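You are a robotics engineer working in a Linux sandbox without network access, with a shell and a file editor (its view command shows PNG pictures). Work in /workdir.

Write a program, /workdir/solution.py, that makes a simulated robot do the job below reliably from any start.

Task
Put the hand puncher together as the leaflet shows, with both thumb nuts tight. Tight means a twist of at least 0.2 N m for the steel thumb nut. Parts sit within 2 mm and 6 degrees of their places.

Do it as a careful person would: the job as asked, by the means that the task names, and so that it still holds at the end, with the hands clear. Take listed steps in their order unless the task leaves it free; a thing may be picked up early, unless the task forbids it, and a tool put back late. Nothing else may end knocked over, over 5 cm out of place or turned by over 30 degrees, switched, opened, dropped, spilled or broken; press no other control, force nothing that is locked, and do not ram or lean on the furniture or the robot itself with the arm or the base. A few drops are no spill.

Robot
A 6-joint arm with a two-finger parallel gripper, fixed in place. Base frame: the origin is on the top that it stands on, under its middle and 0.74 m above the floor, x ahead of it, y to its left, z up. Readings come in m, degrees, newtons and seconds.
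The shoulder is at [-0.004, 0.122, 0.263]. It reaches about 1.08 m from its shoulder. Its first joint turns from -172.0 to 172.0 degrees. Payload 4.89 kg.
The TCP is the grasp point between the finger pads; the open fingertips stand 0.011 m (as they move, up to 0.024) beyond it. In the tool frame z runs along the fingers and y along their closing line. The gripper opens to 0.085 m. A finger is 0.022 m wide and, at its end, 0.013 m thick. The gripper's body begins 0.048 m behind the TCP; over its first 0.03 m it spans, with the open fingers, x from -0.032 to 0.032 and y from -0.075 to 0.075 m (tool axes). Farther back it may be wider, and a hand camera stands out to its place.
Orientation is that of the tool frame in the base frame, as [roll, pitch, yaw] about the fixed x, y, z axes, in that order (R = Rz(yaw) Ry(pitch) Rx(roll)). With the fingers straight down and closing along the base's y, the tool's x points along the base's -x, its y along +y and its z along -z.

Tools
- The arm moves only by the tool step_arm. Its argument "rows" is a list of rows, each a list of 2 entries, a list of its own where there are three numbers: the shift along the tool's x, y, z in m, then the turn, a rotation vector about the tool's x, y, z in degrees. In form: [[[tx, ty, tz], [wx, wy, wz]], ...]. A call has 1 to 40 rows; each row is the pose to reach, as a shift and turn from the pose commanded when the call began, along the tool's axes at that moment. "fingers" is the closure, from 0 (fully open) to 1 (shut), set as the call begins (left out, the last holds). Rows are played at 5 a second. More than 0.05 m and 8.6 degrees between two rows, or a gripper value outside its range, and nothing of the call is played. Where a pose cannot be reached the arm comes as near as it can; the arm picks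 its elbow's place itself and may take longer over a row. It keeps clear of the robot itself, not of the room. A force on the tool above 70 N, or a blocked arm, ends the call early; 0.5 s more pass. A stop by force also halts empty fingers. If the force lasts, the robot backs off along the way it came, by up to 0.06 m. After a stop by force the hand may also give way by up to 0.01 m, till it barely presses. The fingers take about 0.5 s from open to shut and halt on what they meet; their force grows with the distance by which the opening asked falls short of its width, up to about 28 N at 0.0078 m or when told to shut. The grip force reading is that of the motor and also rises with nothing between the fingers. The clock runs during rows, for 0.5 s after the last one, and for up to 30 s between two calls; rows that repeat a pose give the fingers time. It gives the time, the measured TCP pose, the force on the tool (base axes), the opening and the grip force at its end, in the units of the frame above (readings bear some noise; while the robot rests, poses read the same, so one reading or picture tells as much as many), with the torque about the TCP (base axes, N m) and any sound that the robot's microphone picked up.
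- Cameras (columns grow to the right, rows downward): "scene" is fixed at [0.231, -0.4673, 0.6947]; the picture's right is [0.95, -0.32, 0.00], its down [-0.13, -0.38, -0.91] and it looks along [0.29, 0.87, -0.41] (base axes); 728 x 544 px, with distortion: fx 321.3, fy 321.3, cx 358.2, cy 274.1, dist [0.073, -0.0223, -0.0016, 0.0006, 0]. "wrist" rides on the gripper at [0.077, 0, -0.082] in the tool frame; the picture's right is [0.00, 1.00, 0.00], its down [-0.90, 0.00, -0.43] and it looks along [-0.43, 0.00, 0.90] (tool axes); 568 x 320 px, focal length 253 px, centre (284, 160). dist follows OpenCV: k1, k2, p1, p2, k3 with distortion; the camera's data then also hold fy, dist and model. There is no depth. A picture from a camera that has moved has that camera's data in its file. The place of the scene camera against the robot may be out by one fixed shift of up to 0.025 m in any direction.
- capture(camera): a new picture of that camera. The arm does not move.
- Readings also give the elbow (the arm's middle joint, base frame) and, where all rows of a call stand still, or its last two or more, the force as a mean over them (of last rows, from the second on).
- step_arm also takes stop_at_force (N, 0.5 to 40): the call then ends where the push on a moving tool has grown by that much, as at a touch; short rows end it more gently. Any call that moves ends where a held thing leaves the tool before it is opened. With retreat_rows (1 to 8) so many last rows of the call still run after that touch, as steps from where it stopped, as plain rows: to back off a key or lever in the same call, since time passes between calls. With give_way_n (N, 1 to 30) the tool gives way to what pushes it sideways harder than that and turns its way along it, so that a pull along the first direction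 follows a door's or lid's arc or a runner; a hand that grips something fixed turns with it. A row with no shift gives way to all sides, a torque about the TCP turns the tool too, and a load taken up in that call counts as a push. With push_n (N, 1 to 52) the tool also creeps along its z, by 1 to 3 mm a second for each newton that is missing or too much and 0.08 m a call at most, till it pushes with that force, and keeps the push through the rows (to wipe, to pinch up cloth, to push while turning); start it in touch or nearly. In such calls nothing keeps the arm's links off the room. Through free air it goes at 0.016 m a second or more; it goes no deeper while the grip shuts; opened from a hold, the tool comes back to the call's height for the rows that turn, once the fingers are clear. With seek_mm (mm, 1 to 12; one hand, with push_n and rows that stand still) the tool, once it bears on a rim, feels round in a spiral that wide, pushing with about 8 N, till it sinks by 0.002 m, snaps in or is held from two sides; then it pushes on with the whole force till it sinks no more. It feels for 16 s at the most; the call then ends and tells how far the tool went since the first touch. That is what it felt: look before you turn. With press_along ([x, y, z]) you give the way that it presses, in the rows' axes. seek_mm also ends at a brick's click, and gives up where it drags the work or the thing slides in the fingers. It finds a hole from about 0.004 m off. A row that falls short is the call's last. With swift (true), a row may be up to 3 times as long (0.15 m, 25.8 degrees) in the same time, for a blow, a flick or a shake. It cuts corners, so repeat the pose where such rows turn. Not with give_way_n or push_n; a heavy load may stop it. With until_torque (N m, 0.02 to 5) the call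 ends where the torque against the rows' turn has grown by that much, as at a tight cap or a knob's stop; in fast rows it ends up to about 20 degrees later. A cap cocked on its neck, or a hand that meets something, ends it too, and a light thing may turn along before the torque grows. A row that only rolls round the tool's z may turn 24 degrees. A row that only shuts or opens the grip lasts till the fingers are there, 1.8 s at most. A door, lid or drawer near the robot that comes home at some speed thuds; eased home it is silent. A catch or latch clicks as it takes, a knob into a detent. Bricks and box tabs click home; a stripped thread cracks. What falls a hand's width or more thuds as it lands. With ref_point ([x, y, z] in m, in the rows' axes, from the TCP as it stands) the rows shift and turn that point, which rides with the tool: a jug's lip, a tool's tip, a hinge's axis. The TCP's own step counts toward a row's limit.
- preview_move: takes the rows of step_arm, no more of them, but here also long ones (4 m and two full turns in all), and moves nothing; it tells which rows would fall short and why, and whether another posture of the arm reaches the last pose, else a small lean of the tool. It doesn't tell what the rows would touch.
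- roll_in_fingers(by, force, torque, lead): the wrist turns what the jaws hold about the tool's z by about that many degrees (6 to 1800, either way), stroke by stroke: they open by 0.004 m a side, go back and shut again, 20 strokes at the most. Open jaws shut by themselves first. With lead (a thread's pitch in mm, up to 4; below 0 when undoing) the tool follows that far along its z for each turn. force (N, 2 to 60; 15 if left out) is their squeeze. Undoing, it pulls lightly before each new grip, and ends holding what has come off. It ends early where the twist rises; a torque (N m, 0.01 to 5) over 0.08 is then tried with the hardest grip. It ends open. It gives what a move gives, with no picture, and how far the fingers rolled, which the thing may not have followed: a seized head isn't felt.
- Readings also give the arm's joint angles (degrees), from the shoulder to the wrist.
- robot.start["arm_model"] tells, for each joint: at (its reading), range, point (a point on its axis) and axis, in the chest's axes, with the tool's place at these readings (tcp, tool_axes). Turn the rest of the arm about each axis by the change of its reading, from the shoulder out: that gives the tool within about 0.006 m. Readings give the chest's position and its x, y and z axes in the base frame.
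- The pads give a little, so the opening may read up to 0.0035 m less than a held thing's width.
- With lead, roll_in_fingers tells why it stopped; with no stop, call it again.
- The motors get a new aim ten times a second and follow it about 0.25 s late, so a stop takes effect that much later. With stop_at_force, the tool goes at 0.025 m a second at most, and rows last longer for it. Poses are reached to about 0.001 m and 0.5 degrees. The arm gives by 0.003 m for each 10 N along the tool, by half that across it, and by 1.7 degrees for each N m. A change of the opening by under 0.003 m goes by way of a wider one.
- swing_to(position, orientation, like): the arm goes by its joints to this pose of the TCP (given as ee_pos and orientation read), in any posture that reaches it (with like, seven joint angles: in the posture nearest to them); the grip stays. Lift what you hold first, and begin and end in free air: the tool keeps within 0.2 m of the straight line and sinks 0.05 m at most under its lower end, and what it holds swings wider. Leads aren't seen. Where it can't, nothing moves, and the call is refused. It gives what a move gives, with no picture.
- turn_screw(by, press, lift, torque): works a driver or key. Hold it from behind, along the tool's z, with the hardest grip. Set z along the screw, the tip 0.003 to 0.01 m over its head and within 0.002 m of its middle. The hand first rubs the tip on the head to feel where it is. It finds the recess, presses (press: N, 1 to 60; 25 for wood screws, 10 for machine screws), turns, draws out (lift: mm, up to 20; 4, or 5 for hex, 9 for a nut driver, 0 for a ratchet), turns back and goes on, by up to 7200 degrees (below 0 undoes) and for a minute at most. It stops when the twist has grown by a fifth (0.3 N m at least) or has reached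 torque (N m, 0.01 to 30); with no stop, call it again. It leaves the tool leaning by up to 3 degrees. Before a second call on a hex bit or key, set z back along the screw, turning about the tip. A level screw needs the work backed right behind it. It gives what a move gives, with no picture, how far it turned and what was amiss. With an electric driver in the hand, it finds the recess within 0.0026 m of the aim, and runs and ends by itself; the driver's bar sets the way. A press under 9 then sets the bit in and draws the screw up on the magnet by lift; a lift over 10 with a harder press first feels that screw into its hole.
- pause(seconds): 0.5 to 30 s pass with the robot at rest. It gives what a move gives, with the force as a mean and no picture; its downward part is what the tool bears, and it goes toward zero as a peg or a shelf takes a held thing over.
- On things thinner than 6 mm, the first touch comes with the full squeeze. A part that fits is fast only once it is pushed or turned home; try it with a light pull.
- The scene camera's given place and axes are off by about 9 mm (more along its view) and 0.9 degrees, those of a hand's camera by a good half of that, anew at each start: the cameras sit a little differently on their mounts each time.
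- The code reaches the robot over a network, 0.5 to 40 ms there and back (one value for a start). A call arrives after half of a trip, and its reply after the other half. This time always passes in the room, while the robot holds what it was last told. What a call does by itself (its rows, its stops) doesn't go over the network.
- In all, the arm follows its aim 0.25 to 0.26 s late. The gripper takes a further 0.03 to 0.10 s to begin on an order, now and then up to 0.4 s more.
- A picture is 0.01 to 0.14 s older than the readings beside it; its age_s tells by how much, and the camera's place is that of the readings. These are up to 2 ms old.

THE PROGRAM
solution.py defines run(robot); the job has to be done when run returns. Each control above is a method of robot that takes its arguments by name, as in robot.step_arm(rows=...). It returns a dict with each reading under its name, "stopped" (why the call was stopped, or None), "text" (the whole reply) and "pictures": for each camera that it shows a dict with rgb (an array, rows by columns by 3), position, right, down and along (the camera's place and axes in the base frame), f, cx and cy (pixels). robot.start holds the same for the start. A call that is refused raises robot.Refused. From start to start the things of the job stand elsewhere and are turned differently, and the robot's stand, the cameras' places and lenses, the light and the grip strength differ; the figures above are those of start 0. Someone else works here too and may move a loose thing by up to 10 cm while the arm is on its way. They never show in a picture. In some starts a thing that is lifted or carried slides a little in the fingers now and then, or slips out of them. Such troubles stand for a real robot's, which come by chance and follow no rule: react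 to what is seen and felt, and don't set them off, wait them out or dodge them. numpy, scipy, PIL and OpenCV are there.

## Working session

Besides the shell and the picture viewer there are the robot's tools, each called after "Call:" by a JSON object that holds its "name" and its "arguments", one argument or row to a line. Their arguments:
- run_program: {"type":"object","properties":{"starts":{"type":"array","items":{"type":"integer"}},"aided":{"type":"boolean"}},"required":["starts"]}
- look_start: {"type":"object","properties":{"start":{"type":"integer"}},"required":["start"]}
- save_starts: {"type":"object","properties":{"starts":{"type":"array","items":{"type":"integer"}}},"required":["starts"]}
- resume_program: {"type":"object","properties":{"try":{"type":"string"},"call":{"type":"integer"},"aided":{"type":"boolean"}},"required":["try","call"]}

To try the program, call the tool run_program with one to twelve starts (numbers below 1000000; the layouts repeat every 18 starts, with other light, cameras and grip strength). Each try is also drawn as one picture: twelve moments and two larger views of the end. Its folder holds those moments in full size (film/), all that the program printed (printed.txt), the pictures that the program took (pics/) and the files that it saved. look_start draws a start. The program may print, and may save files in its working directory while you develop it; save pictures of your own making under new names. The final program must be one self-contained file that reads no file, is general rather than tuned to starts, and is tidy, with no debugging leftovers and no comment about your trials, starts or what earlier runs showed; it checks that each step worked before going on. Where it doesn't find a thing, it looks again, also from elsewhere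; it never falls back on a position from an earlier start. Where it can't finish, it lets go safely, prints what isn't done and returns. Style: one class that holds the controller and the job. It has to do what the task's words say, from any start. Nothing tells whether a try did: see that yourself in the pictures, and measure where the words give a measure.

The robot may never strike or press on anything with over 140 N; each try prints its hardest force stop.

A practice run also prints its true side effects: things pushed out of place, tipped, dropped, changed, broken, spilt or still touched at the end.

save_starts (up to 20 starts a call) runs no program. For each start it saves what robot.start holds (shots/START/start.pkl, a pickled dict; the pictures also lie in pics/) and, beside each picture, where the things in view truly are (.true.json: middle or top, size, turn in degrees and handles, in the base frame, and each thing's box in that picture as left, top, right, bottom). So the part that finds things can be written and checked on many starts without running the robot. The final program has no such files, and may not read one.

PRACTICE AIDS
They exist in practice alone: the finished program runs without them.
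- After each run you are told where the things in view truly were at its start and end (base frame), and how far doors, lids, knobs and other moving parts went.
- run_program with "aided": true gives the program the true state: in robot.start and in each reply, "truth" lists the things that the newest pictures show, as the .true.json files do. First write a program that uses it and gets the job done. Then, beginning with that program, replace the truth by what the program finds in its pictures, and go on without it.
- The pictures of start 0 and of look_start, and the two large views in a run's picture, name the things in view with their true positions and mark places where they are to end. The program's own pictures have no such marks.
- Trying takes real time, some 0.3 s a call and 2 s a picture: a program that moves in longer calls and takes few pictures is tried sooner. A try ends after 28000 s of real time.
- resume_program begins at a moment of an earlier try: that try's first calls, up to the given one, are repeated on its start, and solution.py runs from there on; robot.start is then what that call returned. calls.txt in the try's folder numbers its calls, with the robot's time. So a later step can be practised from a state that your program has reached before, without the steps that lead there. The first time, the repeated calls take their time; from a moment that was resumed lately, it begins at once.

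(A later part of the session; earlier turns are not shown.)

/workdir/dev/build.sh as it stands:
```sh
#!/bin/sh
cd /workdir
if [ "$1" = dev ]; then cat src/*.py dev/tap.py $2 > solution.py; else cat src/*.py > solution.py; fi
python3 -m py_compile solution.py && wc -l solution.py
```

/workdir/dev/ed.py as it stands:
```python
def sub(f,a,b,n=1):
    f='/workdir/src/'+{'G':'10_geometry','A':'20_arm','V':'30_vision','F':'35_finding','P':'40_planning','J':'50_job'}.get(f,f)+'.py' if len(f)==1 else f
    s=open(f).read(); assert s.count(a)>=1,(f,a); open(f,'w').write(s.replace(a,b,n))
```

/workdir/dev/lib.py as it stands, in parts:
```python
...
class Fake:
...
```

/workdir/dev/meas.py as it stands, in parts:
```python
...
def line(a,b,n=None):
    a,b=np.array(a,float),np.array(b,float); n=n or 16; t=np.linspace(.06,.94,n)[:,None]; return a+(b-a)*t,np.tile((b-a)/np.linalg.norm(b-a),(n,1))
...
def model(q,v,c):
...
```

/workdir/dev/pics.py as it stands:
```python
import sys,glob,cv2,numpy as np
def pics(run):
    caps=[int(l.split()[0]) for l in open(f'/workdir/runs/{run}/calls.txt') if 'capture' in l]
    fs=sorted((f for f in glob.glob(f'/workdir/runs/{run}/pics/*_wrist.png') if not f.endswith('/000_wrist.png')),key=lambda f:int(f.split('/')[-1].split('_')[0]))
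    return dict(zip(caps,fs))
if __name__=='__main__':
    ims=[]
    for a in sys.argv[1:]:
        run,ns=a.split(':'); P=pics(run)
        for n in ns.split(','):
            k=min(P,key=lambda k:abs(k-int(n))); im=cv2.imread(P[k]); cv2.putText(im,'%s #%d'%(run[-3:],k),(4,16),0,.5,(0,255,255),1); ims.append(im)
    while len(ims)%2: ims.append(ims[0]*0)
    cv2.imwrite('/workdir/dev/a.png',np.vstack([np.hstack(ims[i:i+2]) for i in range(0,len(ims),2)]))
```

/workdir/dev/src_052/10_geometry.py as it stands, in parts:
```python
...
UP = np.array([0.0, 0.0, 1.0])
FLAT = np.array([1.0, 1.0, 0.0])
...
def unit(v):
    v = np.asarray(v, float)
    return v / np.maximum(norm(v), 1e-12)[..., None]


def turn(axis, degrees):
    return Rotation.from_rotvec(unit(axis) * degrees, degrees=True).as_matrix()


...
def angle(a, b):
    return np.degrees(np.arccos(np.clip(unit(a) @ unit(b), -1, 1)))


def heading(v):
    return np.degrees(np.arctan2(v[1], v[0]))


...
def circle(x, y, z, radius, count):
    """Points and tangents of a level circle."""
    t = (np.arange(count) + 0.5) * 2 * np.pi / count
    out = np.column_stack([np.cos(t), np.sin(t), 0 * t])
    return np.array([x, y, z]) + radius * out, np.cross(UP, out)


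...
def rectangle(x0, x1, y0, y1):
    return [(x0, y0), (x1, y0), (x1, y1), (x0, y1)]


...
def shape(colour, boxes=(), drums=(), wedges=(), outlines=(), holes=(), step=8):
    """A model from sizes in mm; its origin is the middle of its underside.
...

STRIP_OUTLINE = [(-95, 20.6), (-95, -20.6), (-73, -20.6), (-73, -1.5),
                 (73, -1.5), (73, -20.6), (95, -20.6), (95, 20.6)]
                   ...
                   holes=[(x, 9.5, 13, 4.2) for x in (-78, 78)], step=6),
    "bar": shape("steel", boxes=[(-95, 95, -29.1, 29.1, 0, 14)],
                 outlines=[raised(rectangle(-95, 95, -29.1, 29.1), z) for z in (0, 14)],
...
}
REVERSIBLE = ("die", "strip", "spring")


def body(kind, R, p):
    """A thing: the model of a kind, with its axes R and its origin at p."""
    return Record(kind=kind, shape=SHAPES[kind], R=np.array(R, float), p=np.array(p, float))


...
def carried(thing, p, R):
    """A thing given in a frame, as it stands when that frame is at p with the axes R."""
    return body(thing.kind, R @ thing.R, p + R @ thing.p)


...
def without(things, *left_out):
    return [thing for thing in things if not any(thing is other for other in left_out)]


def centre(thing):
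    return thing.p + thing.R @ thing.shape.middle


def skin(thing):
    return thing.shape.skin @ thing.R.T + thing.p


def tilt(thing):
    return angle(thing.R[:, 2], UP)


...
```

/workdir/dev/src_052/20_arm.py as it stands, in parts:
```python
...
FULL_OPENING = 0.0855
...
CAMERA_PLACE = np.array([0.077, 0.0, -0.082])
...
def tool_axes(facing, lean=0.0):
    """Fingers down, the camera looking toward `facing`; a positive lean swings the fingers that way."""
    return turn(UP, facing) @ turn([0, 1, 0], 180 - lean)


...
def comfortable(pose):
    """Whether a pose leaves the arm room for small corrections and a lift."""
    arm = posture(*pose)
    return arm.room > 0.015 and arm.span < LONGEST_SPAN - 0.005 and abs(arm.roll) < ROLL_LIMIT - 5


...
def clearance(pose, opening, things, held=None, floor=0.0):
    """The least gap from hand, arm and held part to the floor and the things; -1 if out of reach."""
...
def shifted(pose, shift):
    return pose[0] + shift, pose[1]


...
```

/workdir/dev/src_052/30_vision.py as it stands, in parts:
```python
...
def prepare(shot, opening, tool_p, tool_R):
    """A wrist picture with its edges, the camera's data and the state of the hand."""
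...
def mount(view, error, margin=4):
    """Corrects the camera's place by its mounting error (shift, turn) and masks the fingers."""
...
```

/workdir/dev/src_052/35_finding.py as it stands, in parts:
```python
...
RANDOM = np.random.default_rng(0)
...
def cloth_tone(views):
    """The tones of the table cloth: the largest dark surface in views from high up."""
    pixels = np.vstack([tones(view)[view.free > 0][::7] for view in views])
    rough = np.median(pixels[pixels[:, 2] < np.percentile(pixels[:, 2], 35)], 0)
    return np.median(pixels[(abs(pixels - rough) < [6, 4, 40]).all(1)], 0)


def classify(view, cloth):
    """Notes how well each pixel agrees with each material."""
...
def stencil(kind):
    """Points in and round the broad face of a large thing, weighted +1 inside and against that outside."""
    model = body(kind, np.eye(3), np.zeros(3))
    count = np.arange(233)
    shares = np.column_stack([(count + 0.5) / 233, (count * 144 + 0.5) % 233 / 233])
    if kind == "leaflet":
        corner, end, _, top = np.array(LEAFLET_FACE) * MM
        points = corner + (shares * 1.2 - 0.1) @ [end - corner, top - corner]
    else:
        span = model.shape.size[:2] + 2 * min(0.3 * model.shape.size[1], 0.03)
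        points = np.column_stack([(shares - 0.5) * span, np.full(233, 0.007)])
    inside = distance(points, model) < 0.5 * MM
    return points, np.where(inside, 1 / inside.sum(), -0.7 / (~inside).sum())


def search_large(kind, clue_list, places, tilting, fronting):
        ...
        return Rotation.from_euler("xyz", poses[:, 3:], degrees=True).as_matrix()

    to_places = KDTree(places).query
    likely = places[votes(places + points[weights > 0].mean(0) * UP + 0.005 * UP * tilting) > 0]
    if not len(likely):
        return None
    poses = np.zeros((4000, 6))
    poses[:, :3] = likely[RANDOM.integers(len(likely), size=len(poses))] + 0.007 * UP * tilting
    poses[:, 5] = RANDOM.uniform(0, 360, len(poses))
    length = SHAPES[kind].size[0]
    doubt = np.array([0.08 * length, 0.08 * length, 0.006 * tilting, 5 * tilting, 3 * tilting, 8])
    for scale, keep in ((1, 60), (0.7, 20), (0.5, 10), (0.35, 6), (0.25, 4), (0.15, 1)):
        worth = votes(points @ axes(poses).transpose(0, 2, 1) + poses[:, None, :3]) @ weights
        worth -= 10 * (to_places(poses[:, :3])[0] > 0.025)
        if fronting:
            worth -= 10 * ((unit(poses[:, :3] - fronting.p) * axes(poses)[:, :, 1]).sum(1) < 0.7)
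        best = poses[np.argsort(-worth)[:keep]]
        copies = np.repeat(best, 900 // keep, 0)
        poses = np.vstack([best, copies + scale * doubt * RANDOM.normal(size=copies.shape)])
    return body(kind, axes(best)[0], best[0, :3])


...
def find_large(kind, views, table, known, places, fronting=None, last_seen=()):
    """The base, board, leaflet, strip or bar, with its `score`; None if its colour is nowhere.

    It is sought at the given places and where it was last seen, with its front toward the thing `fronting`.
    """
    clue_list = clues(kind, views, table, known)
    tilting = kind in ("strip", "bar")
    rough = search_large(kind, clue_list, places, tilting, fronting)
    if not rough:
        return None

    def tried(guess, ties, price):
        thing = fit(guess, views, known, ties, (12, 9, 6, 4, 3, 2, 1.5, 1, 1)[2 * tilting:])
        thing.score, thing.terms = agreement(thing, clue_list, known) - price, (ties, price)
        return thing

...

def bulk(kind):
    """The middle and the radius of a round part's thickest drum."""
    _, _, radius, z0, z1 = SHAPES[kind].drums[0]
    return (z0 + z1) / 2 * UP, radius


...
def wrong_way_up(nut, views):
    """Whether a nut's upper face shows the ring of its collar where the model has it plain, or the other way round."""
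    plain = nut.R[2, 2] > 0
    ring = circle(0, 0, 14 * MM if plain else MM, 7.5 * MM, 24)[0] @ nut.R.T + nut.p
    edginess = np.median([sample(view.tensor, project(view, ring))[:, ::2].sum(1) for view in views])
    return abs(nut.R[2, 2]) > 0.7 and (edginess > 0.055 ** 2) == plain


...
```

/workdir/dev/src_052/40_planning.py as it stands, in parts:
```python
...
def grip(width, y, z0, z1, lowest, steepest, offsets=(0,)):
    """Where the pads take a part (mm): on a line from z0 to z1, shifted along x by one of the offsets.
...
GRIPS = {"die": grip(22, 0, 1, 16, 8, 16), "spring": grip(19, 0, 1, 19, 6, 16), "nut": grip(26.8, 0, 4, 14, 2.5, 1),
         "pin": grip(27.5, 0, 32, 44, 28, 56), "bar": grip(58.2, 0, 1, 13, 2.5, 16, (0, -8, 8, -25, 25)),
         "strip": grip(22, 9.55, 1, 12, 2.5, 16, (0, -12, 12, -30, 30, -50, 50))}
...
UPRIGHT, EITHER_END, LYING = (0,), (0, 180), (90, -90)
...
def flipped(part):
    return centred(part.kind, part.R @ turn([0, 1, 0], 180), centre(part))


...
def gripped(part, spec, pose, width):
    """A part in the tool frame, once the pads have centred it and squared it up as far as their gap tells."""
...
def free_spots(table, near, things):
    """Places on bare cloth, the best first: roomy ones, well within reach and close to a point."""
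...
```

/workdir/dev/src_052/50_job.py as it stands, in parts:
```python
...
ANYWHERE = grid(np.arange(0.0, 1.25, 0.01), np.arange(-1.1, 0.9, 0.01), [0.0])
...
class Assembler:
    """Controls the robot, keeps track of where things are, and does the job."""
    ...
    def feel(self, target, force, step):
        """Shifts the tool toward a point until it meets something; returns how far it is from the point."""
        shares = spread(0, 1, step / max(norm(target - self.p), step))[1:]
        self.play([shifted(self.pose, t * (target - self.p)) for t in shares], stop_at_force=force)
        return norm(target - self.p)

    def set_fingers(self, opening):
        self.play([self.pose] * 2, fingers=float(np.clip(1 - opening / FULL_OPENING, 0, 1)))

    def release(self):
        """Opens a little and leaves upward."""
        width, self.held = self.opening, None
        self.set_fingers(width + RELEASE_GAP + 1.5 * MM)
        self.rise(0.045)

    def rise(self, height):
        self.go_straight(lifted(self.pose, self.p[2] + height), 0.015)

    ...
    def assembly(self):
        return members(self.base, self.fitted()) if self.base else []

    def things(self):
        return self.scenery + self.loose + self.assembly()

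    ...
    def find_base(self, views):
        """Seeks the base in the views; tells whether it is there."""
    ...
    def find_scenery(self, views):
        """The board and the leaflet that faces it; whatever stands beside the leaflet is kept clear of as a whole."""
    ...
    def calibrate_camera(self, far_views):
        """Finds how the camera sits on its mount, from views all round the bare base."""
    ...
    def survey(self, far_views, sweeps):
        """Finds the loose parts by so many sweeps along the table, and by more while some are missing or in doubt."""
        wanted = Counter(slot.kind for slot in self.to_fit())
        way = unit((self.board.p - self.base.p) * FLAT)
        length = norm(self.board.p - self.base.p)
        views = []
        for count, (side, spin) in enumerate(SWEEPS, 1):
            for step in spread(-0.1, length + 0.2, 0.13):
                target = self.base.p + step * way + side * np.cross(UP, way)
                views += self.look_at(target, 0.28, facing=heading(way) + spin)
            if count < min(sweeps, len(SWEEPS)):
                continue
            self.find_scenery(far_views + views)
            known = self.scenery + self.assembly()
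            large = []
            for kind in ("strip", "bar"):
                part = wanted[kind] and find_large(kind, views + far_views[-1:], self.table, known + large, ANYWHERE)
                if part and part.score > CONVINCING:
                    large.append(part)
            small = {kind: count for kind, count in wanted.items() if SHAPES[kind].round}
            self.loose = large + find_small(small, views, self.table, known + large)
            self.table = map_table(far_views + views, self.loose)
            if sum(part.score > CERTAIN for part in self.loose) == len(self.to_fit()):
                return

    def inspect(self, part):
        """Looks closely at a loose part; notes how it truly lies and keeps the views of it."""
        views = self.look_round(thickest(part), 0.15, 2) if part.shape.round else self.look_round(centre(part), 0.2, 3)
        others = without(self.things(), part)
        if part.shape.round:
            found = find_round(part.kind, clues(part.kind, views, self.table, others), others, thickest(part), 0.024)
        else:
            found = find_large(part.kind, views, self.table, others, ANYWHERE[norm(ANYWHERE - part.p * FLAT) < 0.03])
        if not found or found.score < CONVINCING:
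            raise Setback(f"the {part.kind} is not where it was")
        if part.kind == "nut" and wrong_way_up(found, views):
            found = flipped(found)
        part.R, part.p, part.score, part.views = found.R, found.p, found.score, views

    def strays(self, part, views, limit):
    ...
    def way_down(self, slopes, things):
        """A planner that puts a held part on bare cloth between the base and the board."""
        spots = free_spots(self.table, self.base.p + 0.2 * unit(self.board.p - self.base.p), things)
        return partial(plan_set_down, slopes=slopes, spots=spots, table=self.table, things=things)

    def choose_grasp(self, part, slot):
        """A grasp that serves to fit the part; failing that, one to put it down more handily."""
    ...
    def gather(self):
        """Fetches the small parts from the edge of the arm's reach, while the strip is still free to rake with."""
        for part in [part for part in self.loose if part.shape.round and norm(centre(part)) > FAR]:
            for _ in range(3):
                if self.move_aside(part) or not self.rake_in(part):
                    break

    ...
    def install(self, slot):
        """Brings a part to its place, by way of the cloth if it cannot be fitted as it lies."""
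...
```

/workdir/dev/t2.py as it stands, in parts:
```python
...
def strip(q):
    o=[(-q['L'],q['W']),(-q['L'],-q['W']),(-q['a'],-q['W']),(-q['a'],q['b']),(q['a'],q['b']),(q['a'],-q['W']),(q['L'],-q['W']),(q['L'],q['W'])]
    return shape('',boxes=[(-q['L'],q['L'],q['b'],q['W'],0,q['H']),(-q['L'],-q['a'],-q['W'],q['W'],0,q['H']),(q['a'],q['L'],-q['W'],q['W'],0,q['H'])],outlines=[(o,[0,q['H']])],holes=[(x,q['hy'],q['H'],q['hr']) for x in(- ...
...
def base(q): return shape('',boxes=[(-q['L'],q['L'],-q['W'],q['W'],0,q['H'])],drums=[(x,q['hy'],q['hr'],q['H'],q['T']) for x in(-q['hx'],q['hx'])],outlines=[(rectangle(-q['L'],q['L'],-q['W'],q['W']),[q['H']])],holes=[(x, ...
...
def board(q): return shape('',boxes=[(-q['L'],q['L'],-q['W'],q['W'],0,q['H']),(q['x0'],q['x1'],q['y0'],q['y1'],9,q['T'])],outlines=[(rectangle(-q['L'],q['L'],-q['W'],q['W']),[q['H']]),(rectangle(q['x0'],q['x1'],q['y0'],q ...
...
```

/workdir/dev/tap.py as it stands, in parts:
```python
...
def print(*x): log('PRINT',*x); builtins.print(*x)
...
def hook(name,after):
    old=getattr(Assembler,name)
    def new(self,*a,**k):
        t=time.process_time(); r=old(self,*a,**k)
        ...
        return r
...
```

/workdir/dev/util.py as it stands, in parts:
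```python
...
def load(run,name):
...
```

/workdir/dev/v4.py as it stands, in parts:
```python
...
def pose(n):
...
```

```bash
cd /workdir/dev; cat > /tmp/e.py <<'E'
from ed import sub
# models
sub('G','''STRIP_OUTLINE = [(-95, 20.6)''','''def strip_on_edge(side):
    """The model of the strip when it stands on its ears (side 1) or on its back (side -1)."""
    faces = [[(x, y, 20.6 + side * z) for x, z in STRIP_OUTLINE] for y in (-6.5, 6.5)]
    ends = [[(x, y, z) for y, z in rectangle(-6.5, 6.5, 0, 41.2)] for x in (-95, 95)]
    back = (-95, 95, -6.5, 6.5, *sorted(20.6 + side * z for z in (-1.5, 20.6)))
    return shape("white", boxes=[back] + [(x, x + 22, -6.5, 6.5, 0, 41.2) for x in (-95, 73)],
                 outlines=faces + ends, step=6)


STRIP_OUTLINE = [(-95, 20.6)''')
sub('G','''    "bar": shape("steel",''','''    "strip on its ears": strip_on_edge(1),
    "strip on its back": strip_on_edge(-1),
    "bar": shape("steel",''')
sub('G','''REVERSIBLE = ("die", "strip", "spring")
''','''REVERSIBLE = ("die", "strip", "spring")
ON_EDGE = ("strip on its ears", "strip on its back")
''')
# finding
sub('F','''        span = model.shape.size[:2] + 2 * min(0.3 * model.shape.size[1], 0.03)
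        points = np.column_stack([(shares - 0.5) * span, np.full(233, 0.007)])
''','''        span = model.shape.size[:2] + 2 * np.clip(0.3 * model.shape.size[1], 0.012, 0.03)
        points = np.column_stack([(shares - 0.5) * span, np.full(233, 0.0206 if kind in ON_EDGE else 0.007)])
''')
sub('F','''    poses[:, 5] = RANDOM.uniform(0, 360, len(poses))
''','''    poses[:, 2] += RANDOM.uniform(-0.007, 0.034, len(poses)) * (kind in ON_EDGE)
    poses[:, 5] = RANDOM.uniform(0, 360, len(poses))
''')
sub('F','''(to_places(poses[:, :3])[0] > 0.025)''','''(to_places(poses[:, :3] * (FLAT if kind in ON_EDGE else 1))[0] > 0.025)''')
sub('F','''    tilting = kind in ("strip", "bar")
''','''    tilting = kind in ("strip", "bar", *ON_EDGE)
''')
sub('F','''def bulk(kind):''','''def find_long(kind, *search):
    """The strip or the bar; a strip that does not clearly lie flat is also sought standing on its edge."""
    found = [find_large(name_of(kind), *search)]
    if kind != "bar" and not (found[0] and found[0].score > 0.65):
        found += [find_large(stance, *search) for stance in ON_EDGE]
    return max(filter(None, found), key=lambda part: part.score, default=None)


def bulk(kind):''')
sub('G','''def body(kind, R, p):''','''def name_of(kind):
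    """What a part is, however it stands."""
    return "strip" if kind in ON_EDGE else kind


def body(kind, R, p):''')
sub('J','''wanted[kind] and find_large(kind,''','''wanted[kind] and find_long(kind,''')
sub('J','''found = find_large(part.kind, views''','''found = find_long(part.kind, views''')
sub('J','''        if part.kind == "nut" and wrong_way_up(found, views):
            found = flipped(found)
        part.R, part.p, part.score, part.views = found.R, found.p, found.score, views
''','''        if part.kind == "nut" and wrong_way_up(found, views):
            found = flipped(found)
        vars(part).update(vars(found), views=views)
''')
E
PYTHONPATH=.:$PYTHONPATH python3 /tmp/e.py
cat > off.py <<'E'
from lib import *
import json
from pics import pics
def views_of(run,calls=None):
    V={}
    for k,f in pics(run).items():
        if calls and k not in calls: continue
        s=json.load(open(f[:-4]+'.json')); s['rgb']=cv2.imread(f)[:,:,::-1].copy()
        C=Rotation.from_matrix(np.column_stack([s['right'],s['down'],s['along']])).as_matrix()
        a=np.radians(25.5); M=np.column_stack([[0,1,0],[-np.cos(a),0,-np.sin(a)],[-np.sin(a),0,np.cos(a)]])
        R=C@M.T; v=prepare(s,FULL_OPENING,np.array(s['position'])-R@CAMERA_PLACE,R); v.k=k; mount(v,np.zeros(6),12); V[k]=v
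    return V
def setup(run):
    ks=sorted(pics(run))[:7]; vs=list(views_of(run,ks).values())
    a=Assembler(Fake()); a.cloth=cloth_tone(vs[:2])
    for v in vs: classify(v,a.cloth)
    a.find_base(vs[:1]); a.find_scenery(vs[:3]); it=iter(vs[3:]); a.look_at=lambda *x,**k:[next(it)]
    a.calibrate_camera(vs[:3]); a.find_scenery(vs); return a
def load(a,run,lo,hi):
    vs=list(views_of(run,range(lo,hi+1)).values())
    for v in vs: mount(v,a.mount_error); classify(v,a.cloth)
    return vs
E
cat > t80.py <<'E'
from off import *
import time
run='053_start217'; a=setup(run); print(a.mount_error*1000,a.base.p,a.board.p,a.board.score)
P=pics(run); print([(k,np.round(json.load(open(f[:-4]+'.json'))['position'],2).tolist()) for k,f in P.items() if 100<k<260])
E
python3 t80.py
```

```text
[ 8.741  3.333  0.056 -1.078  0.26   8.908] [ 0.49   0.054 -0.   ] [0.84 0.01 0.  ] 0.7845875552984858
[(102, [1.05, 0.06, 0.13]), (108, [0.34, 0.04, 0.48]), (110, [0.52, 0.06, 0.48]), (112, [0.74, 0.08, 0.48]), (114, [0.44, 0.03, 0.19]), (116, [0.53, -0.03, 0.17]), (118, [0.44, 0.03, 0.18]), (120, [0.54, 0.08, 0.17]), (122, [0.56, 0.02, 0.18]), (124, [0.59, 0.11, 0.17]), (127, [0.31, 0.08, 0.27]), (129, [0.42, 0.06, 0.27]), (131, [0.52, 0.05, 0.27]), (133, [0.63, 0.04, 0.27]), (135, [0.75, 0.02, 0.27]), (137, [0.85, 0.01, 0.27]), (139, [0.89, 0.0, 0.24]), (141, [0.43, 0.07, 0.26]), (143, [0.54, 0.06, 0.27]), (145, [0.65, 0.04, 0.27]), (147, [0.75, 0.03, 0.27]), (149, [0.86, 0.02, 0.27]), (151, [0.97, 0.01, 0.27]), (153, [0.98, -0.05, 0.25]), (156, [0.51, -0.02, 0.25]), (158, [0.54, 0.04, 0.27]), (160, [0.65, 0.02, 0.27]), (162, [0.75, 0.01, 0.27]), (164, [0.86, -0.0, 0.27]), (166, [0.91, 0.09, 0.22]), (168, [0.98, 0.03, 0.24]), (171, [0.34, 0.0, 0.27]), (173, [0.45, -0.01, 0.27]), (175, [0.56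, -0.02, 0.27]), (177, [0.67, -0.04, 0.27]), (179, [0.77, -0.05, 0.27]), (181, [0.88, -0.06, 0.27]), (183, [0.9, -0.01, 0.24]), (185, [0.35, -0.21, 0.21]), (187, [0.34, -0.33, 0.16]), (189, [0.46, -0.26, 0.16]), (194, [0.34, 0.04, 0.48]), (196, [0.52, 0.06, 0.48]), (198, [0.74, 0.08, 0.48]), (200, [0.44, 0.03, 0.18]), (202, [0.53, -0.03, 0.17]), (204, [0.44, 0.03, 0.18]), (206, [0.54, 0.08, 0.17]), (208, [0.55, 0.03, 0.18]), (210, [0.59, 0.11, 0.17]), (213, [0.31, 0.08, 0.27]), (215, [0.42, 0.06, 0.27]), (217, [0.52, 0.05, 0.27]), (219, [0.64, 0.03, 0.27]), (221, [0.74, 0.02, 0.27]), (223, [0.85, 0.01, 0.27]), (225, [0.89, 0.0, 0.24]), (227, [0.43, 0.07, 0.27]), (229, [0.54, 0.06, 0.27]), (231, [0.65, 0.04, 0.27]), (233, [0.76, 0.03, 0.27]), (235, [0.86, 0.02, 0.27]), (237, [0.97, 0.01, 0.27]), (239, [0.97, -0.05, 0.24]), (242, [0.43, 0.05, 0.27]), (244, [0.54, 0.04, 0.27]), (246, [0.64, 0.02, 0.27]), (248, [0.75, 0.01, 0.27]), (250, [0.86, -0.0, 0.27]), (252, [0.91, 0.1, 0.22]), (254, [0.98, 0.03, 0.25]), (257, [0.34, 0.0, 0.27]), (259, [0.45, -0.01, 0.27])]
```

```bash
cd /workdir/dev; cat > /tmp/e.py <<'E'
from ed import sub
sub('F','np.full(233, 0.0206 if kind in ON_EDGE else 0.007)','np.full(233, model.shape.hulls[0][:, 2].mean())')
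E
PYTHONPATH=.:$PYTHONPATH python3 /tmp/e.py
cat > t81.py <<'E'
from off import *
import time
run='053_start217'; a=setup(run)
a.slots[0].filled=a.slots[1].filled=True
far=load(a,run,108,112); ims=[]
for lo,hi in ((127,139),(127,153),(127,183),(213,225),(213,239)):
    views=load(a,run,lo,hi); a.find_scenery(far+views); known=a.scenery+a.assembly()
    for kind in ('strip',)+ON_EDGE:
        for rep in range(2):
            t=time.time(); p=find_large(kind,views+far[-1:],a.table,known,ANYWHERE)
            print(lo,hi,kind,'%.2f'%p.score,p.p*1000,'yaw %.0f tilt %.0f'%(heading(p.R[:,0]),tilt(p)),'%.1fs'%(time.time()-t))
E
python3 t81.py
```

```text
127 139 strip 0.45 [729.059 -44.573  41.002] yaw -51 tilt 0 1.2s
127 139 strip 0.45 [736.137 -53.575  40.998] yaw -49 tilt 0 1.2s
127 139 strip on its ears 0.84 [737.343 -40.853  23.159] yaw 131 tilt 0 0.8s
127 139 strip on its ears 0.84 [737.369 -40.835  23.163] yaw 131 tilt 0 0.8s
127 139 strip on its back 0.70 [736.987 -40.573  41.019] yaw 131 tilt 0 1.3s
127 139 strip on its back 0.70 [736.973 -40.559  41.018] yaw -49 tilt 0 1.2s
127 153 strip 0.37 [731.911 -46.806  40.999] yaw -46 tilt 0 2.0s
127 153 strip 0.40 [744.586 -35.359  40.999] yaw 134 tilt 0 2.0s
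127 153 strip on its ears 0.88 [737.297 -41.147  22.486] yaw 131 tilt 1 1.4s
127 153 strip on its ears 0.88 [737.297 -41.146  22.483] yaw -49 tilt 1 1.3s
127 153 strip on its back 0.71 [737.083 -40.745  41.021] yaw 131 tilt 0 2.1s
127 153 strip on its back 0.71 [737.087 -40.752  41.021] yaw -49 tilt 0 2.2s
127 183 strip 0.44 [ 350.459 -203.752    0.004] yaw -89 tilt 0 3.2s
127 183 strip 0.44 [ 350.517 -203.674    0.004] yaw -89 tilt 0 3.1s
127 183 strip on its ears 0.86 [737.41  -41.022  22.627] yaw -49 tilt 0 2.5s
127 183 strip on its ears 0.86 [737.406 -41.026  22.624] yaw 131 tilt 0 2.5s
127 183 strip on its back 0.59 [749.747 -55.09   41.091] yaw -49 tilt 0 4.2s
127 183 strip on its back 0.69 [737.455 -40.923  41.1  ] yaw -49 tilt 0 3.9s
213 225 strip 0.45 [734.971 -50.567  41.002] yaw -51 tilt 0 1.2s
213 225 strip 0.42 [741.882 -60.675  41.002] yaw -52 tilt 0 1.1s
213 225 strip on its ears 0.84 [737.303 -40.845  23.557] yaw -49 tilt 0 0.8s
213 225 strip on its ears 0.84 [737.327 -40.838  23.556] yaw -49 tilt 0 0.8s
213 225 strip on its back 0.70 [736.765 -40.441  41.019] yaw -49 tilt 0 1.2s
213 225 strip on its back 0.70 [737.406 -40.555  42.817] yaw 131 tilt 1 1.2s
213 239 strip 0.39 [744.891 -35.157  41.   ] yaw 134 tilt 0 2.1s
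213 239 strip 0.41 [744.238 -35.625  41.002] yaw 133 tilt 0 2.0s
213 239 strip on its ears 0.87 [737.43  -41.151  22.422] yaw 131 tilt 0 1.4s
213 239 strip on its ears 0.87 [737.311 -41.216  22.317] yaw 131 tilt 1 1.4s
213 239 strip on its back 0.71 [737.155 -40.771  41.012] yaw 131 tilt 0 2.1s
213 239 strip on its back 0.71 [737.182 -40.791  41.012] yaw -49 tilt 0 2.1s
```

```bash
cd /workdir/dev; cat > /tmp/e.py <<'E'
from ed import sub
sub('P','''(0, -12, 12, -30, 30, -50, 50))}''','''(0, -12, 12, -30, 30, -50, 50)),
         "strip on its ears": grip(13, 0, 29, 40, 2.5, 16, (0, -12, 12, -30, 30, -50, 50)),
         "strip on its back": grip(13, 0, 10, 21, 2.5, 16, (0, -12, 12, -30, 30, -50, 50))}''')
sub('P','''"strip": (EITHER_END,), "bar": (UPRIGHT,)}''','''"strip": (EITHER_END,), **dict.fromkeys(("bar", *ON_EDGE), (UPRIGHT,))}''')
sub('P','''def width_askew(''','''def toppled(strip, way):
    """The strip as it lies once it has been pushed over from its edge, the given way."""
    yaw = heading(way) + (-90 if strip.kind == "strip on its ears" else 90)
    return body("strip", turn(UP, yaw), (strip.p + 0.027 * way) * FLAT)


def width_askew(''')
sub('P','''        if slopes == LYING:
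            poses.append(((centre''','''        if held.kind in ON_EDGE:
            poses.append((shifted(option.pose, 0.015 * UP + 0.04 * option.pose[1][:, 1]), held))
            part = toppled(part, option.pose[1][:, 1])
        if slopes == LYING:
            poses.append(((centre''')
sub('J','''        if slot and (part.kind in''','''        if slot and part.kind == slot.kind and (part.kind in''')
sub('J','''for part in self.loose if part.kind == slot.kind]''','''for part in self.loose if name_of(part.kind) == slot.kind]''')
sub('J','''        part = carried(self.held, *self.pose)
        self.loose.append(part)
        self.release()
        return part
''','''        part = carried(self.held, *self.pose)
        if part.kind in ON_EDGE:
            part = self.topple(part)
        self.loose.append(part)
        self.release()
        return part

    def topple(self, strip):
        """Pushes the strip, which stands on its edge between the fingers, onto its face; returns it as it then lies."""
        self.held = None
        self.set_fingers(0.036)
        self.rise(0.008)
        self.feel(self.p + 0.028 * self.R[:, 1], 4, 0.002)
        return toppled(strip, self.R[:, 1])
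''')
E
PYTHONPATH=.:$PYTHONPATH python3 /tmp/e.py
sed -n 96,110p ../runs/053_start217/calls.txt
cat > lab11.py <<'E'

_init=Assembler.__init__
def init(self,robot):
    _init(self,robot); self.slots[0].filled=self.slots[1].filled=True
    self.mount_error=np.array([8.741,3.333,0.056,-1.078,0.26,8.908])*1e-3; self.calibrated=True
Assembler.__init__=init
hook('topple',lambda s,r,p:'%s %s'%(r.p*1000,heading(r.R[:,0])))
def assemble(self):
    self.install(self.slots[2])
Assembler.assemble=assemble
MOST_STALLS=2
E
cat > t82.py <<'E'
from off import *
import time
run='053_start217'; a=setup(run)
a.slots[0].filled=a.slots[1].filled=True
far=load(a,run,108,112); views=load(a,run,127,153); it=iter(views); a.look_at=lambda *x,**k:[v for v in [next(it,None)] if v]
a.survey(far,1); print([(p.kind,round(p.score,2)) for p in a.loose])
p=a.loose[0]; t=time.time(); g,d=a.choose_grasp(p,a.slots[2]); print(d,g and (g.pose[0],angle(g.R[:,2],-UP),g.opening,g.cost),time.time()-t)
h=gripped(g.part,g.spec,g.pose,.0125); pl=a.way_down(UPRIGHT,without(a.things(),p))(h,g.pose); print(pl.pose[0],carried(h,*pl.pose).p,tilt(carried(h,*pl.pose)))
E
python3 t82.py; cd ..; dev/build.sh dev dev/lab11.py
```

```text
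96 200.9 s step_arm
97 202.6 s step_arm
98 204.1 s step_arm
99 207.0 s step_arm
100 207.0 s capture
101 208.6 s step_arm
102 208.6 s capture
103 215.7 s step_arm
104 217.0 s step_arm
105 218.9 s step_arm
106 220.4 s step_arm
107 225.2 s step_arm
108 225.2 s capture
109 227.9 s step_arm
110 227.9 s capture
[('strip on its ears', np.float64(0.84)), ('bar', np.float64(0.82)), ('spring', np.float64(0.83)), ('spring', np.float64(0.79)), ('nut', np.float64(0.76)), ('pin', np.float64(0.74)), ('nut', np.float64(0.72)), ('pin', np.float64(0.65))]
False (array([ 0.737, -0.041,  0.074]), np.float64(0.08630847727176685), np.float64(0.03196667208998587), np.float64(2.960140287586778)) 216.6677372455597
2042 solution.py
Traceback (most recent call last):
  File "/workdir/dev/t82.py", line 8, in <module>
    h=gripped(g.part,g.spec,g.pose,.0125); pl=a.way_down(UPRIGHT,without(a.things(),p))(h,g.pose); print(pl.pose[0],carried(h,*pl.pose).p,tilt(carried(h,*pl.pose)))
                                                                                                         ^^^^^^^
AttributeError: 'NoneType' object has no attribute 'pose'
```

```bash
cd /workdir/dev; cat > t83.py <<'E'
from off import *
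import time
run='053_start217'; a=setup(run)
a.slots[0].filled=a.slots[1].filled=True
far=load(a,run,108,112); views=load(a,run,127,153); it=iter(views); a.look_at=lambda *x,**k:[v for v in [next(it,None)] if v]
a.survey(far,1)
for t in a.loose: t.views=[]
pickle.dump((a.table.cells,a.table.rim,a.table.hull,[(t.kind,t.R,t.p) for t in a.loose],[(t.kind,t.R,t.p) for t in a.scenery],(a.base.R,a.base.p)),open('e217.pkl','wb'))
im=np.zeros((900,1000,3),np.uint8); px=lambda p:np.int32(np.c_[(p[:,0]-.15)*900,(.3-p[:,1])*900])
for u in px(a.table.cells): cv2.circle(im,u.tolist(),2,(70,70,70),-1)
for t in a.things():
    for h in t.shape.hulls: cv2.polylines(im,[cv2.convexHull(px(h@t.R.T+t.p))],True,(0,255,255))
for i,u in enumerate(px(np.array(free_spots(a.table,a.base.p+.2*unit(a.board.p-a.base.p),without(a.things(),a.loose[0]))))): cv2.putText(im,str(i),u.tolist(),0,.4,(0,255,0)); cv2.circle(im,u.tolist(),2,(0,0,255),-1)
cv2.imwrite('a.png',im)
E
python3 t83.py
```

```text
(no output)
```

View /workdir/dev/a.png

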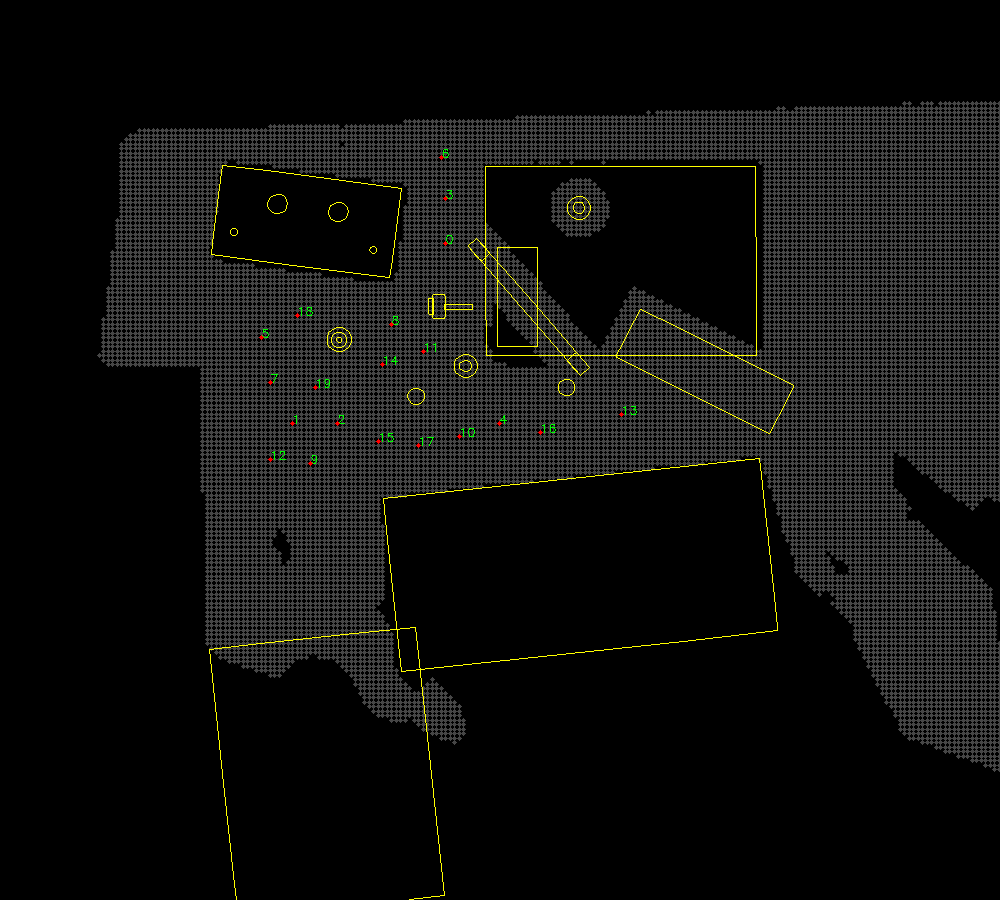

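```bash
cd /workdir/dev; cat > t84.py <<'E'
from off import *
import time
cells,rim,hull,L,S,B=pickle.load(open('e217.pkl','rb'))
a=Assembler(Fake()); a.table=Record(cells=cells,rim=rim,hull=hull,to_rim=KDTree(rim).query); a.loose=[body(*t) for t in L]; a.scenery=[body(*t) for t in S]; a.board=a.scenery[0]; a.base=body('base',*B)
a.slots[0].filled=a.slots[1].filled=True
p=a.loose[0]; things=without(a.things(),p)
if __name__=='__main__':
  pose=(np.array([.737,-.041,.074]),tool_axes(heading(p.R[:,0]))); held=gripped(p,GRIPS[p.kind],pose,.0125)
  spots=free_spots(a.table,a.base.p+.2*unit(a.board.p-a.base.p),things)
  R=tool_axes(0); part=carried(held,np.zeros(3),R); foot=centre(part)*FLAT+skin(part)[:,2].min()*UP
  for i,s in enumerate(spots):
    out=[]
    for way in range(0,360,30):
        Q=turn(UP,way); P=(s-Q@foot,Q@R); pt=toppled(carried(held,*P),P[1][:,1])
        c1=clearance(shifted(P,.015*UP),.027,things,held); c2=clearance(shifted(P,.015*UP+.04*P[1][:,1]),.027,things,held)
        mid=pt.p+pt.R@GRIPS['strip'].line.mean(0)+.025*UP; c3=max(clearance((mid,tool_axes(heading(pt.R[:,0])+w)),.027,things) for w in (0,180))
        out.append(('c' if not comfortable(shifted(P,.015*UP)) else '-')+('1' if c1<.008 else '-')+('2' if c2<.008 else '-')+('3' if c3<.008 else '-')+('r' if a.table.to_rim(skin(pt)*FLAT)[0].min()<.01 else '-'))
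    print(i,s[:2],*out)
E
python3 t84.py
```

```text
0 [0.645 0.03 ] -123r -123r -123r -1-3r -123r -123r c123r -123r -123r -123r -123r -123r
1 [ 0.475 -0.17 ] ---3r --23r -1-3- ---3- ---3- c--3r ---3r ---3- -1-3- --23- ---3- ---3-
2 [ 0.525 -0.17 ] --23- -1-3- --23- -1-3- ---3r c123r ---3- -123- --23- -123r --23r ---3-
3 [0.645 0.08 ] -123r -123r -123r ---3r -123r -123r c123r -123r -123r --23r -123r -123r
4 [ 0.705 -0.17 ] --23- -123r -123r -123r -123r c123r ---3r -123r -123r -123r -123r -123r
5 [ 0.44  -0.075] -1-3- --23r -123r -123r -1-3r c123- -1-3r --23r -1-3r -123r -123r --23r
6 [0.64  0.125] -1-3r -1-3r -123r --23r -1-3r -123r c123r -123r -1-3r --23r -123r -123r
7 [ 0.45  -0.125] --23r -1-3r ---3r ---3- ---3- c1-3r ---3r -1-3r --23- ---3- ---3- ---3-
8 [ 0.585 -0.06 ] -1-3r -123r --23r -123r -123r c123- -123r -123r --23- -123r -123r -123r
9 [ 0.495 -0.215] ---3- ---3- ---3r ---3r ---3- c1-3r --23r ---3r ---3r ---3- --23r -1-3r
10 [ 0.66  -0.185] ---3- --23r -123r -123r -123r c123r --23r --23r -123r -123r -123r -1-3r
11 [ 0.62 -0.09] -123r -123r -1-3- -123r -1-3r c123- -1-3r -123r -123r -1-3- -123r --23r
12 [ 0.45 -0.21] ---3r ---3r ---3r ---3r --23r ---3r ---3r ---3r ---3r ---3r ---3- ---3r
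13 [ 0.84 -0.16] -123r -123- -123r -123r -123r c123r -1-3r -123r -123r -123r -123r -123r
14 [ 0.575 -0.105] -123- -123- -123r -123r -123- c123- -1-3- -123- -123- -123r -123r -123r
15 [ 0.57 -0.19] ---3- --23- -1-3- -123r -123r c123r ---3r ---3r -123r -123r -123r ---3r
16 [ 0.75 -0.18] ---3- --23r -123r -123r -123r c123r --23r --23r -123r -123r -123r -123r
17 [ 0.615 -0.195] ---3- --23- -1-3r -123r -123r c123r --23r --23r -123r -123r -123r -1-3r
18 [ 0.48 -0.05] -123r -123r -123r -123r -123r c123- -123- -123r -123r -123r -123r -123r
19 [ 0.5  -0.13] --23- --23- -1-3- -1-3- ---3- c123- ---3- ---3- -1-3- -123- --23- --23-
```

```bash
cd /workdir/dev; cat > /tmp/e.py <<'E'
from ed import sub
sub('P','''GRIPS[part.kind].line.mean(0) + 0.025 * UP''','''GRIPS[part.kind].line.mean(0) + 0.027 * UP''')
E
PYTHONPATH=.:$PYTHONPATH python3 /tmp/e.py
cat > t85.py <<'E'
from t84 import *
for kind,z in (('strip on its ears',.0224),('strip on its back',.041)):
    q=body(kind,p.R,p.p*FLAT+z*UP); a.loose[0]=q
    t=time.time(); g,d=a.choose_grasp(q,a.slots[2]); print(d,g and (g.pose[0],angle(g.R[:,2],-UP),g.opening,g.cost),time.time()-t)
    h=gripped(g.part,g.spec,g.pose,.0125); pl=a.way_down(UPRIGHT,things)(h,g.pose); print(pl.pose[0],carried(h,*pl.pose).p,tilt(carried(h,*pl.pose)))
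E
timeout 120 python3 t85.py; cd ..; dev/build.sh dev dev/lab11.py
```

```text
False (array([ 0.737, -0.041,  0.074]), np.float64(0.09349967330009742), 0.027000000000000003, np.float64(0.23121516953866403)) 1.0823633670806885
[ 0.475 -0.17   0.051] [ 0.475 -0.17   0.   ] 0.0
False (array([ 0.737, -0.041,  0.073]), np.float64(0.09349967330009742), 0.027000000000000003, np.float64(0.2308946961323271)) 1.032590627670288
[ 0.475 -0.17   0.032] [ 0.475 -0.17   0.   ] 0.0
2042 solution.py
```

Call:
{"name": "resume_program", "arguments": {
  "try": "053_start217",
  "call": 108,
  "aided": true
}}

```text
start 217: the program ran to its end; ended at 536 s after 165 calls; force stops 0; side effects: none; picture: runs/054_start217/film.png
truly, at the start (base frame, m): hand punch base middle [0.49, 0.054, 0.027], turned 173.0 degrees; stop strip middle [0.997, 0.085, 0.015], turned -38.0 degrees; guide bar middle [0.934, -0.113, 0.014], turned 153.0 degrees; punch die middle [0.791, -0.079, 0.018], turned 62.0 degrees; rubber spring middle [0.78, -0.13, 0.01], turned 40.0 degrees; punch pin middle [0.527, -0.077, 0.024], turned 56.0 degrees; punch die middle [0.869, 0.126, 0.009], turned -144.0 degrees; rubber spring middle [0.612, -0.14, 0.01], turned 113.0 degrees; punch pin middle [0.65, -0.04, 0.014], turned -93.0 degrees; steel thumb nut middle [0.666, -0.105, 0.008], turned 69.0 degrees; steel thumb nut middle [0.793, 0.069, 0.017], turned -82.0 degrees; plate cleaner cap middle [0.5, -0.47, 0.231], turned -165.0 degrees; plate cleaner flip lid middle [0.508, -0.499, 0.254], turned to 125.0 degrees (shut 0.0, open 140.0); plate cleaner bottle middle [0.5, -0.47, 0.119], turned -165.0 degrees; leaflet middle [0.793, -0.325, 0.133], turned -174.0 degrees
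truly, at the end (base frame, m): hand punch base middle [0.49, 0.054, 0.027], turned 172.0 degrees; stop strip middle [0.489, 0.042, 0.025], turned 172.0 degrees; guide bar middle [0.934, -0.113, 0.014], turned 153.0 degrees; punch die middle [0.641, 0.015, 0.009], turned 45.0 degrees; rubber spring middle [0.78, -0.13, 0.01], turned 40.0 degrees; punch pin middle [0.527, -0.077, 0.024], turned 56.0 degrees; punch die middle [0.881, 0.126, 0.009], turned -144.0 degrees; rubber spring middle [0.612, -0.14, 0.01], turned 113.0 degrees; punch pin middle [0.65, -0.04, 0.014], turned -93.0 degrees; steel thumb nut middle [0.666, -0.105, 0.008], turned 69.0 degrees; steel thumb nut middle [0.793, 0.069, 0.017], turned -82.0 degrees
truly, parts that move: plate cleaner flip lid turns from 0 (shut) to 140 (open) degrees: 125 at the start, 125 to 125 on the way, 125 at the end
Setback: the strip is not between the fingers.
Not done: fit a die, fit a die, fit a bar, fit a nut, fit a nut, fit a spring, fit a spring, fit a pin, fit a pin, tighten a nut, tighten a nut.
```

```bash
cd /workdir; cut -c1-230 runs/054_start217/log.txt
```

```text
#9 217s overview base t0/0 d[0.2 -0.1 -0.1] y-0.4, board 0.76 t0/0 d[-0.0 -0.1 -0.5] y0.1, leaflet 0.92 t0 at [ 795.58 -327.02  132.5 ] cpu1
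#13 225s locate_base support 0.77 base t0/0 d[-0.0 0.2 -0.1] y-0.3 cpu0
#13 225s seated None | support 0.09 colour 0.02 !!strip t1/6 d[-508.2 -42.5 9.0] y-148.8 off [ 0.29  0.7  -0.49] cpu0
#17 230s locate_base support 0.85 base t0/0 d[0.3 -0.1 -0.1] y-0.4 cpu0
#17 230s seated None | support 0.51 colour 0.00 !!die t0/22 d[-68.3 7.6 -7.2] off [-0.8  -0.56 -4.12] cpu0
#21 234s locate_base support 0.92 base t0/0 d[0.3 -0.3 -0.1] y-0.5 cpu0
#21 234s choose_grasp direct False lean 1 slant 21 open 36 cost 0.88 cpu1
#27 247s strays 1 views  cpu0
#29 248s see_held [ 0.51  0.07 -1.09] [ 0.    2.03 -0.  ] model: die t23/22 d[-0.2 -0.6 0.6] open 21.0 cpu0
#29 248s pick support 0.74 open 21.0 cpu0
#29 248s     route 14 23 29 29 27 15 13 10
#33 258s set_down at [640.07  14.08   1.14] tilt 0 low 1.9 cpu1
#47 275s survey board 0.79 t0/0 d[-0.2 0.0 -0.5] y0.1, leaflet 0.93 t0/0 d[2.0 -2.3 -0.5] y0.1, strip 0.83 t5/6 d[-0.8 -0.4 0.7] y-0.3, bar 0.84 t6/6 d[-0.6 0.3 1.1] y0.4, spring 0.84 t0/0 d[0.2 -0.6 0.0], spring 0.84 t0/0 d[-0.4 
#55 308s inspect strip 0.86 t5/6 d[-0.6 -0.4 0.4] y-0.2 r1.00 cpu1
#57 311s strays 4 views  cpu0
#57 311s choose_grasp direct False lean 17 slant 21 open 36 cost 1.41 cpu1
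#63 326s strays 1 views  cpu0
#65 327s see_held [-0.07  0.19 -0.06] [ 0.09 -0.    0.04] model: strip t5/6 d[-0.1 0.3 0.0] y-0.2 open 22.0 cpu0
#65 327s pick support 0.83 open 22.0 cpu0
#65 327s     route 5 38 63 63 63 63 63 63 64 64 64 65 66 66 67 68 69 70 71 50 30
#70 347s set_down at [ 476.35 -169.29    3.88] tilt 0 low 3.6 cpu0
#77 358s inspect strip 0.90 t0/0 d[-0.1 0.5 -0.5] y0.0 r0.51 cpu1
#79 361s strays 4 views  cpu0
#79 361s choose_grasp direct True lean 0 slant 0 open 36 cost 0.20 cpu0
#85 371s PRINT Setback: the strip is not between the fingers.
#94 385s overview base t0/0 d[0.6 -0.1 -0.1] y-0.0, board 0.79 t0/0 d[0.1 0.1 -0.5] y0.2, leaflet 0.90 t0/0 d[2.6 -2.4 -0.5] y0.2 cpu1
#98 393s locate_base support 0.92 base t0/0 d[0.2 0.1 -0.1] y-0.6 cpu0
#98 393s seated None | support 0.54 colour 0.00 !!die t0/22 d[-68.3 8.4 -7.6] off [-0.79 -0.   -4.51] cpu0
#102 398s locate_base support 0.94 base t0/0 d[0.0 -0.0 -0.1] y-0.4 cpu0
#102 398s seated None | support 0.50 colour 0.00 !!die t0/22 d[-0.9 -1.0 -7.0] off [-0.61 -0.48 -3.89] cpu0
#130 432s survey board 0.84 t0/0 d[-0.0 0.1 -0.5] y0.1, leaflet 0.92 t0/0 d[2.1 -2.4 -0.5] y0.1, strip 0.90 t0/0 d[-0.3 -0.1 -0.5] y-0.4, bar 0.82 t6/6 d[-0.2 -0.1 0.7] y0.3, spring 0.87 t0/0 d[-0.3 -0.6 0.0], die 0.85 t0/0 d[-0.4
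#136 473s inspect strip 0.90 t0/0 d[-0.3 0.4 -0.5] y-0.4 r0.44 cpu1
#138 475s strays 4 views  cpu0
#138 475s choose_grasp direct True lean 0 slant 0 open 36 cost 0.30 cpu0
#144 488s strays 1 views  cpu0
#146 489s see_held [ 0.03  0.26 -0.14] [ 0.05 -0.29  0.28] model: strip t0/0 d[0.3 0.3 -0.2] y-0.1 open 22.1 cpu0
#146 489s pick support 0.81 open 22.1 cpu0
#146 489s     route 5 45 74 74 74 74 74 74 74 71
#149 497s see_held [0.45 0.13 0.36] [0.04 0.02 0.15] model: strip t0/0 d[0.1 0.3 0.4] y0.3 open 22.1 cpu0
#149 497s locate_base support 0.98 base t0/0 d[0.3 0.2 -0.1] y-0.4 cpu0
#153 520s     step_arm seek stopped in row 2: it sank and bears again, or is held from two sides;   [-0.2 -1.  -1. ]
#154 521s lower_into True [ 0.6   0.09 -0.05] cpu0
#161 530s locate_base support 0.92 base t0/0 d[0.0 0.4 -0.1] y0.6 cpu0
#161 530s seated ok | support 0.95 colour 0.81 strip t0/0 d[0.1 -0.2 0.0] y0.0 off [ 0.65 -0.18  0.49] cpu0
#165 536s PRINT Not done: fit a die, fit a die, fit a bar, fit a nut, fit a nut, fit a spring, fit a spring, fit a pin, fit a pin, tighten a nut, tighten a nut.
```

```bash
cd /workdir/dev; cat > lab11.py <<'E'

hook('topple',lambda s,r,p:'%s %s'%(r.p*1000,heading(r.R[:,0])))
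def assemble(self):
    for slot in self.slots[:3]:
        if not slot.filled:
            if slot.kind=='strip': self.gather()
            self.install(slot)
Assembler.assemble=assemble
MOST_STALLS=3
E
cat > t86.py <<'E'
from t84 import *
import lib
run='053_start217'; b=setup(run); views=load(b,run,147,149)
nut=[t for t in a.loose if t.kind=='nut' and t.p[0]>.75][0]; a.look_round=lambda *x:views
for flip in (False,True):
    lib.__dict__['wrong_way_up']=lambda n,v:flip
    a.inspect(nut); print(flip,tilt(nut),centre(nut),len(nut.views))
E
timeout 100 python3 t86.py; cd ..; dev/build.sh dev dev/lab11.py
```

```text
False 0.0006147828335001318 [0.793 0.069 0.016] 2
True 179.99938433033228 [0.793 0.069 0.016] 2
2040 solution.py
```

Call:
{"name": "run_program", "arguments": {
  "starts": [217],
  "aided": true
}}

```text
start 217: the program ran to its end; ended at 383 s after 169 calls; force stops 0; side effects: none; picture: runs/055_start217/film.png
truly, at the start (base frame, m): hand punch base middle [0.49, 0.054, 0.027], turned 173.0 degrees; stop strip middle [0.997, 0.085, 0.015], turned -38.0 degrees; guide bar middle [0.934, -0.113, 0.014], turned 153.0 degrees; punch die middle [0.791, -0.079, 0.018], turned 62.0 degrees; rubber spring middle [0.78, -0.13, 0.01], turned 40.0 degrees; punch pin middle [0.527, -0.077, 0.024], turned 56.0 degrees; punch die middle [0.869, 0.126, 0.009], turned -144.0 degrees; rubber spring middle [0.612, -0.14, 0.01], turned 113.0 degrees; punch pin middle [0.65, -0.04, 0.014], turned -93.0 degrees; steel thumb nut middle [0.666, -0.105, 0.008], turned 69.0 degrees; steel thumb nut middle [0.793, 0.069, 0.017], turned -82.0 degrees; plate cleaner cap middle [0.5, -0.47, 0.231], turned -165.0 degrees; plate cleaner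 flip lid middle [0.508, -0.499, 0.254], turned to 125.0 degrees (shut 0.0, open 140.0); plate cleaner bottle middle [0.5, -0.47, 0.119], turned -165.0 degrees; leaflet middle [0.793, -0.325, 0.133], turned -174.0 degrees
truly, at the end (base frame, m): hand punch base middle [0.49, 0.054, 0.027], turned 172.0 degrees; stop strip middle [0.488, 0.042, 0.025], turned 173.0 degrees; guide bar middle [0.934, -0.113, 0.014], turned 153.0 degrees; punch die middle [0.526, 0.064, 0.02], turned 66.0 degrees; rubber spring middle [0.78, -0.13, 0.01], turned 40.0 degrees; punch pin middle [0.527, -0.077, 0.024], turned 56.0 degrees; punch die middle [0.458, 0.074, 0.02], turned -151.0 degrees; rubber spring middle [0.612, -0.14, 0.01], turned 113.0 degrees; punch pin middle [0.65, -0.04, 0.014], turned -93.0 degrees; steel thumb nut middle [0.666, -0.105, 0.008], turned 69.0 degrees; steel thumb nut middle [0.793, 0.069, 0.017], turned -82.0 degrees
truly, parts that move: plate cleaner flip lid turns from 0 (shut) to 140 (open) degrees: 125 at the start, 125 to 125 on the way, 125 at the end
Not done: fit a bar, fit a nut, fit a nut, fit a spring, fit a spring, fit a pin, fit a pin, tighten a nut, tighten a nut.
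```

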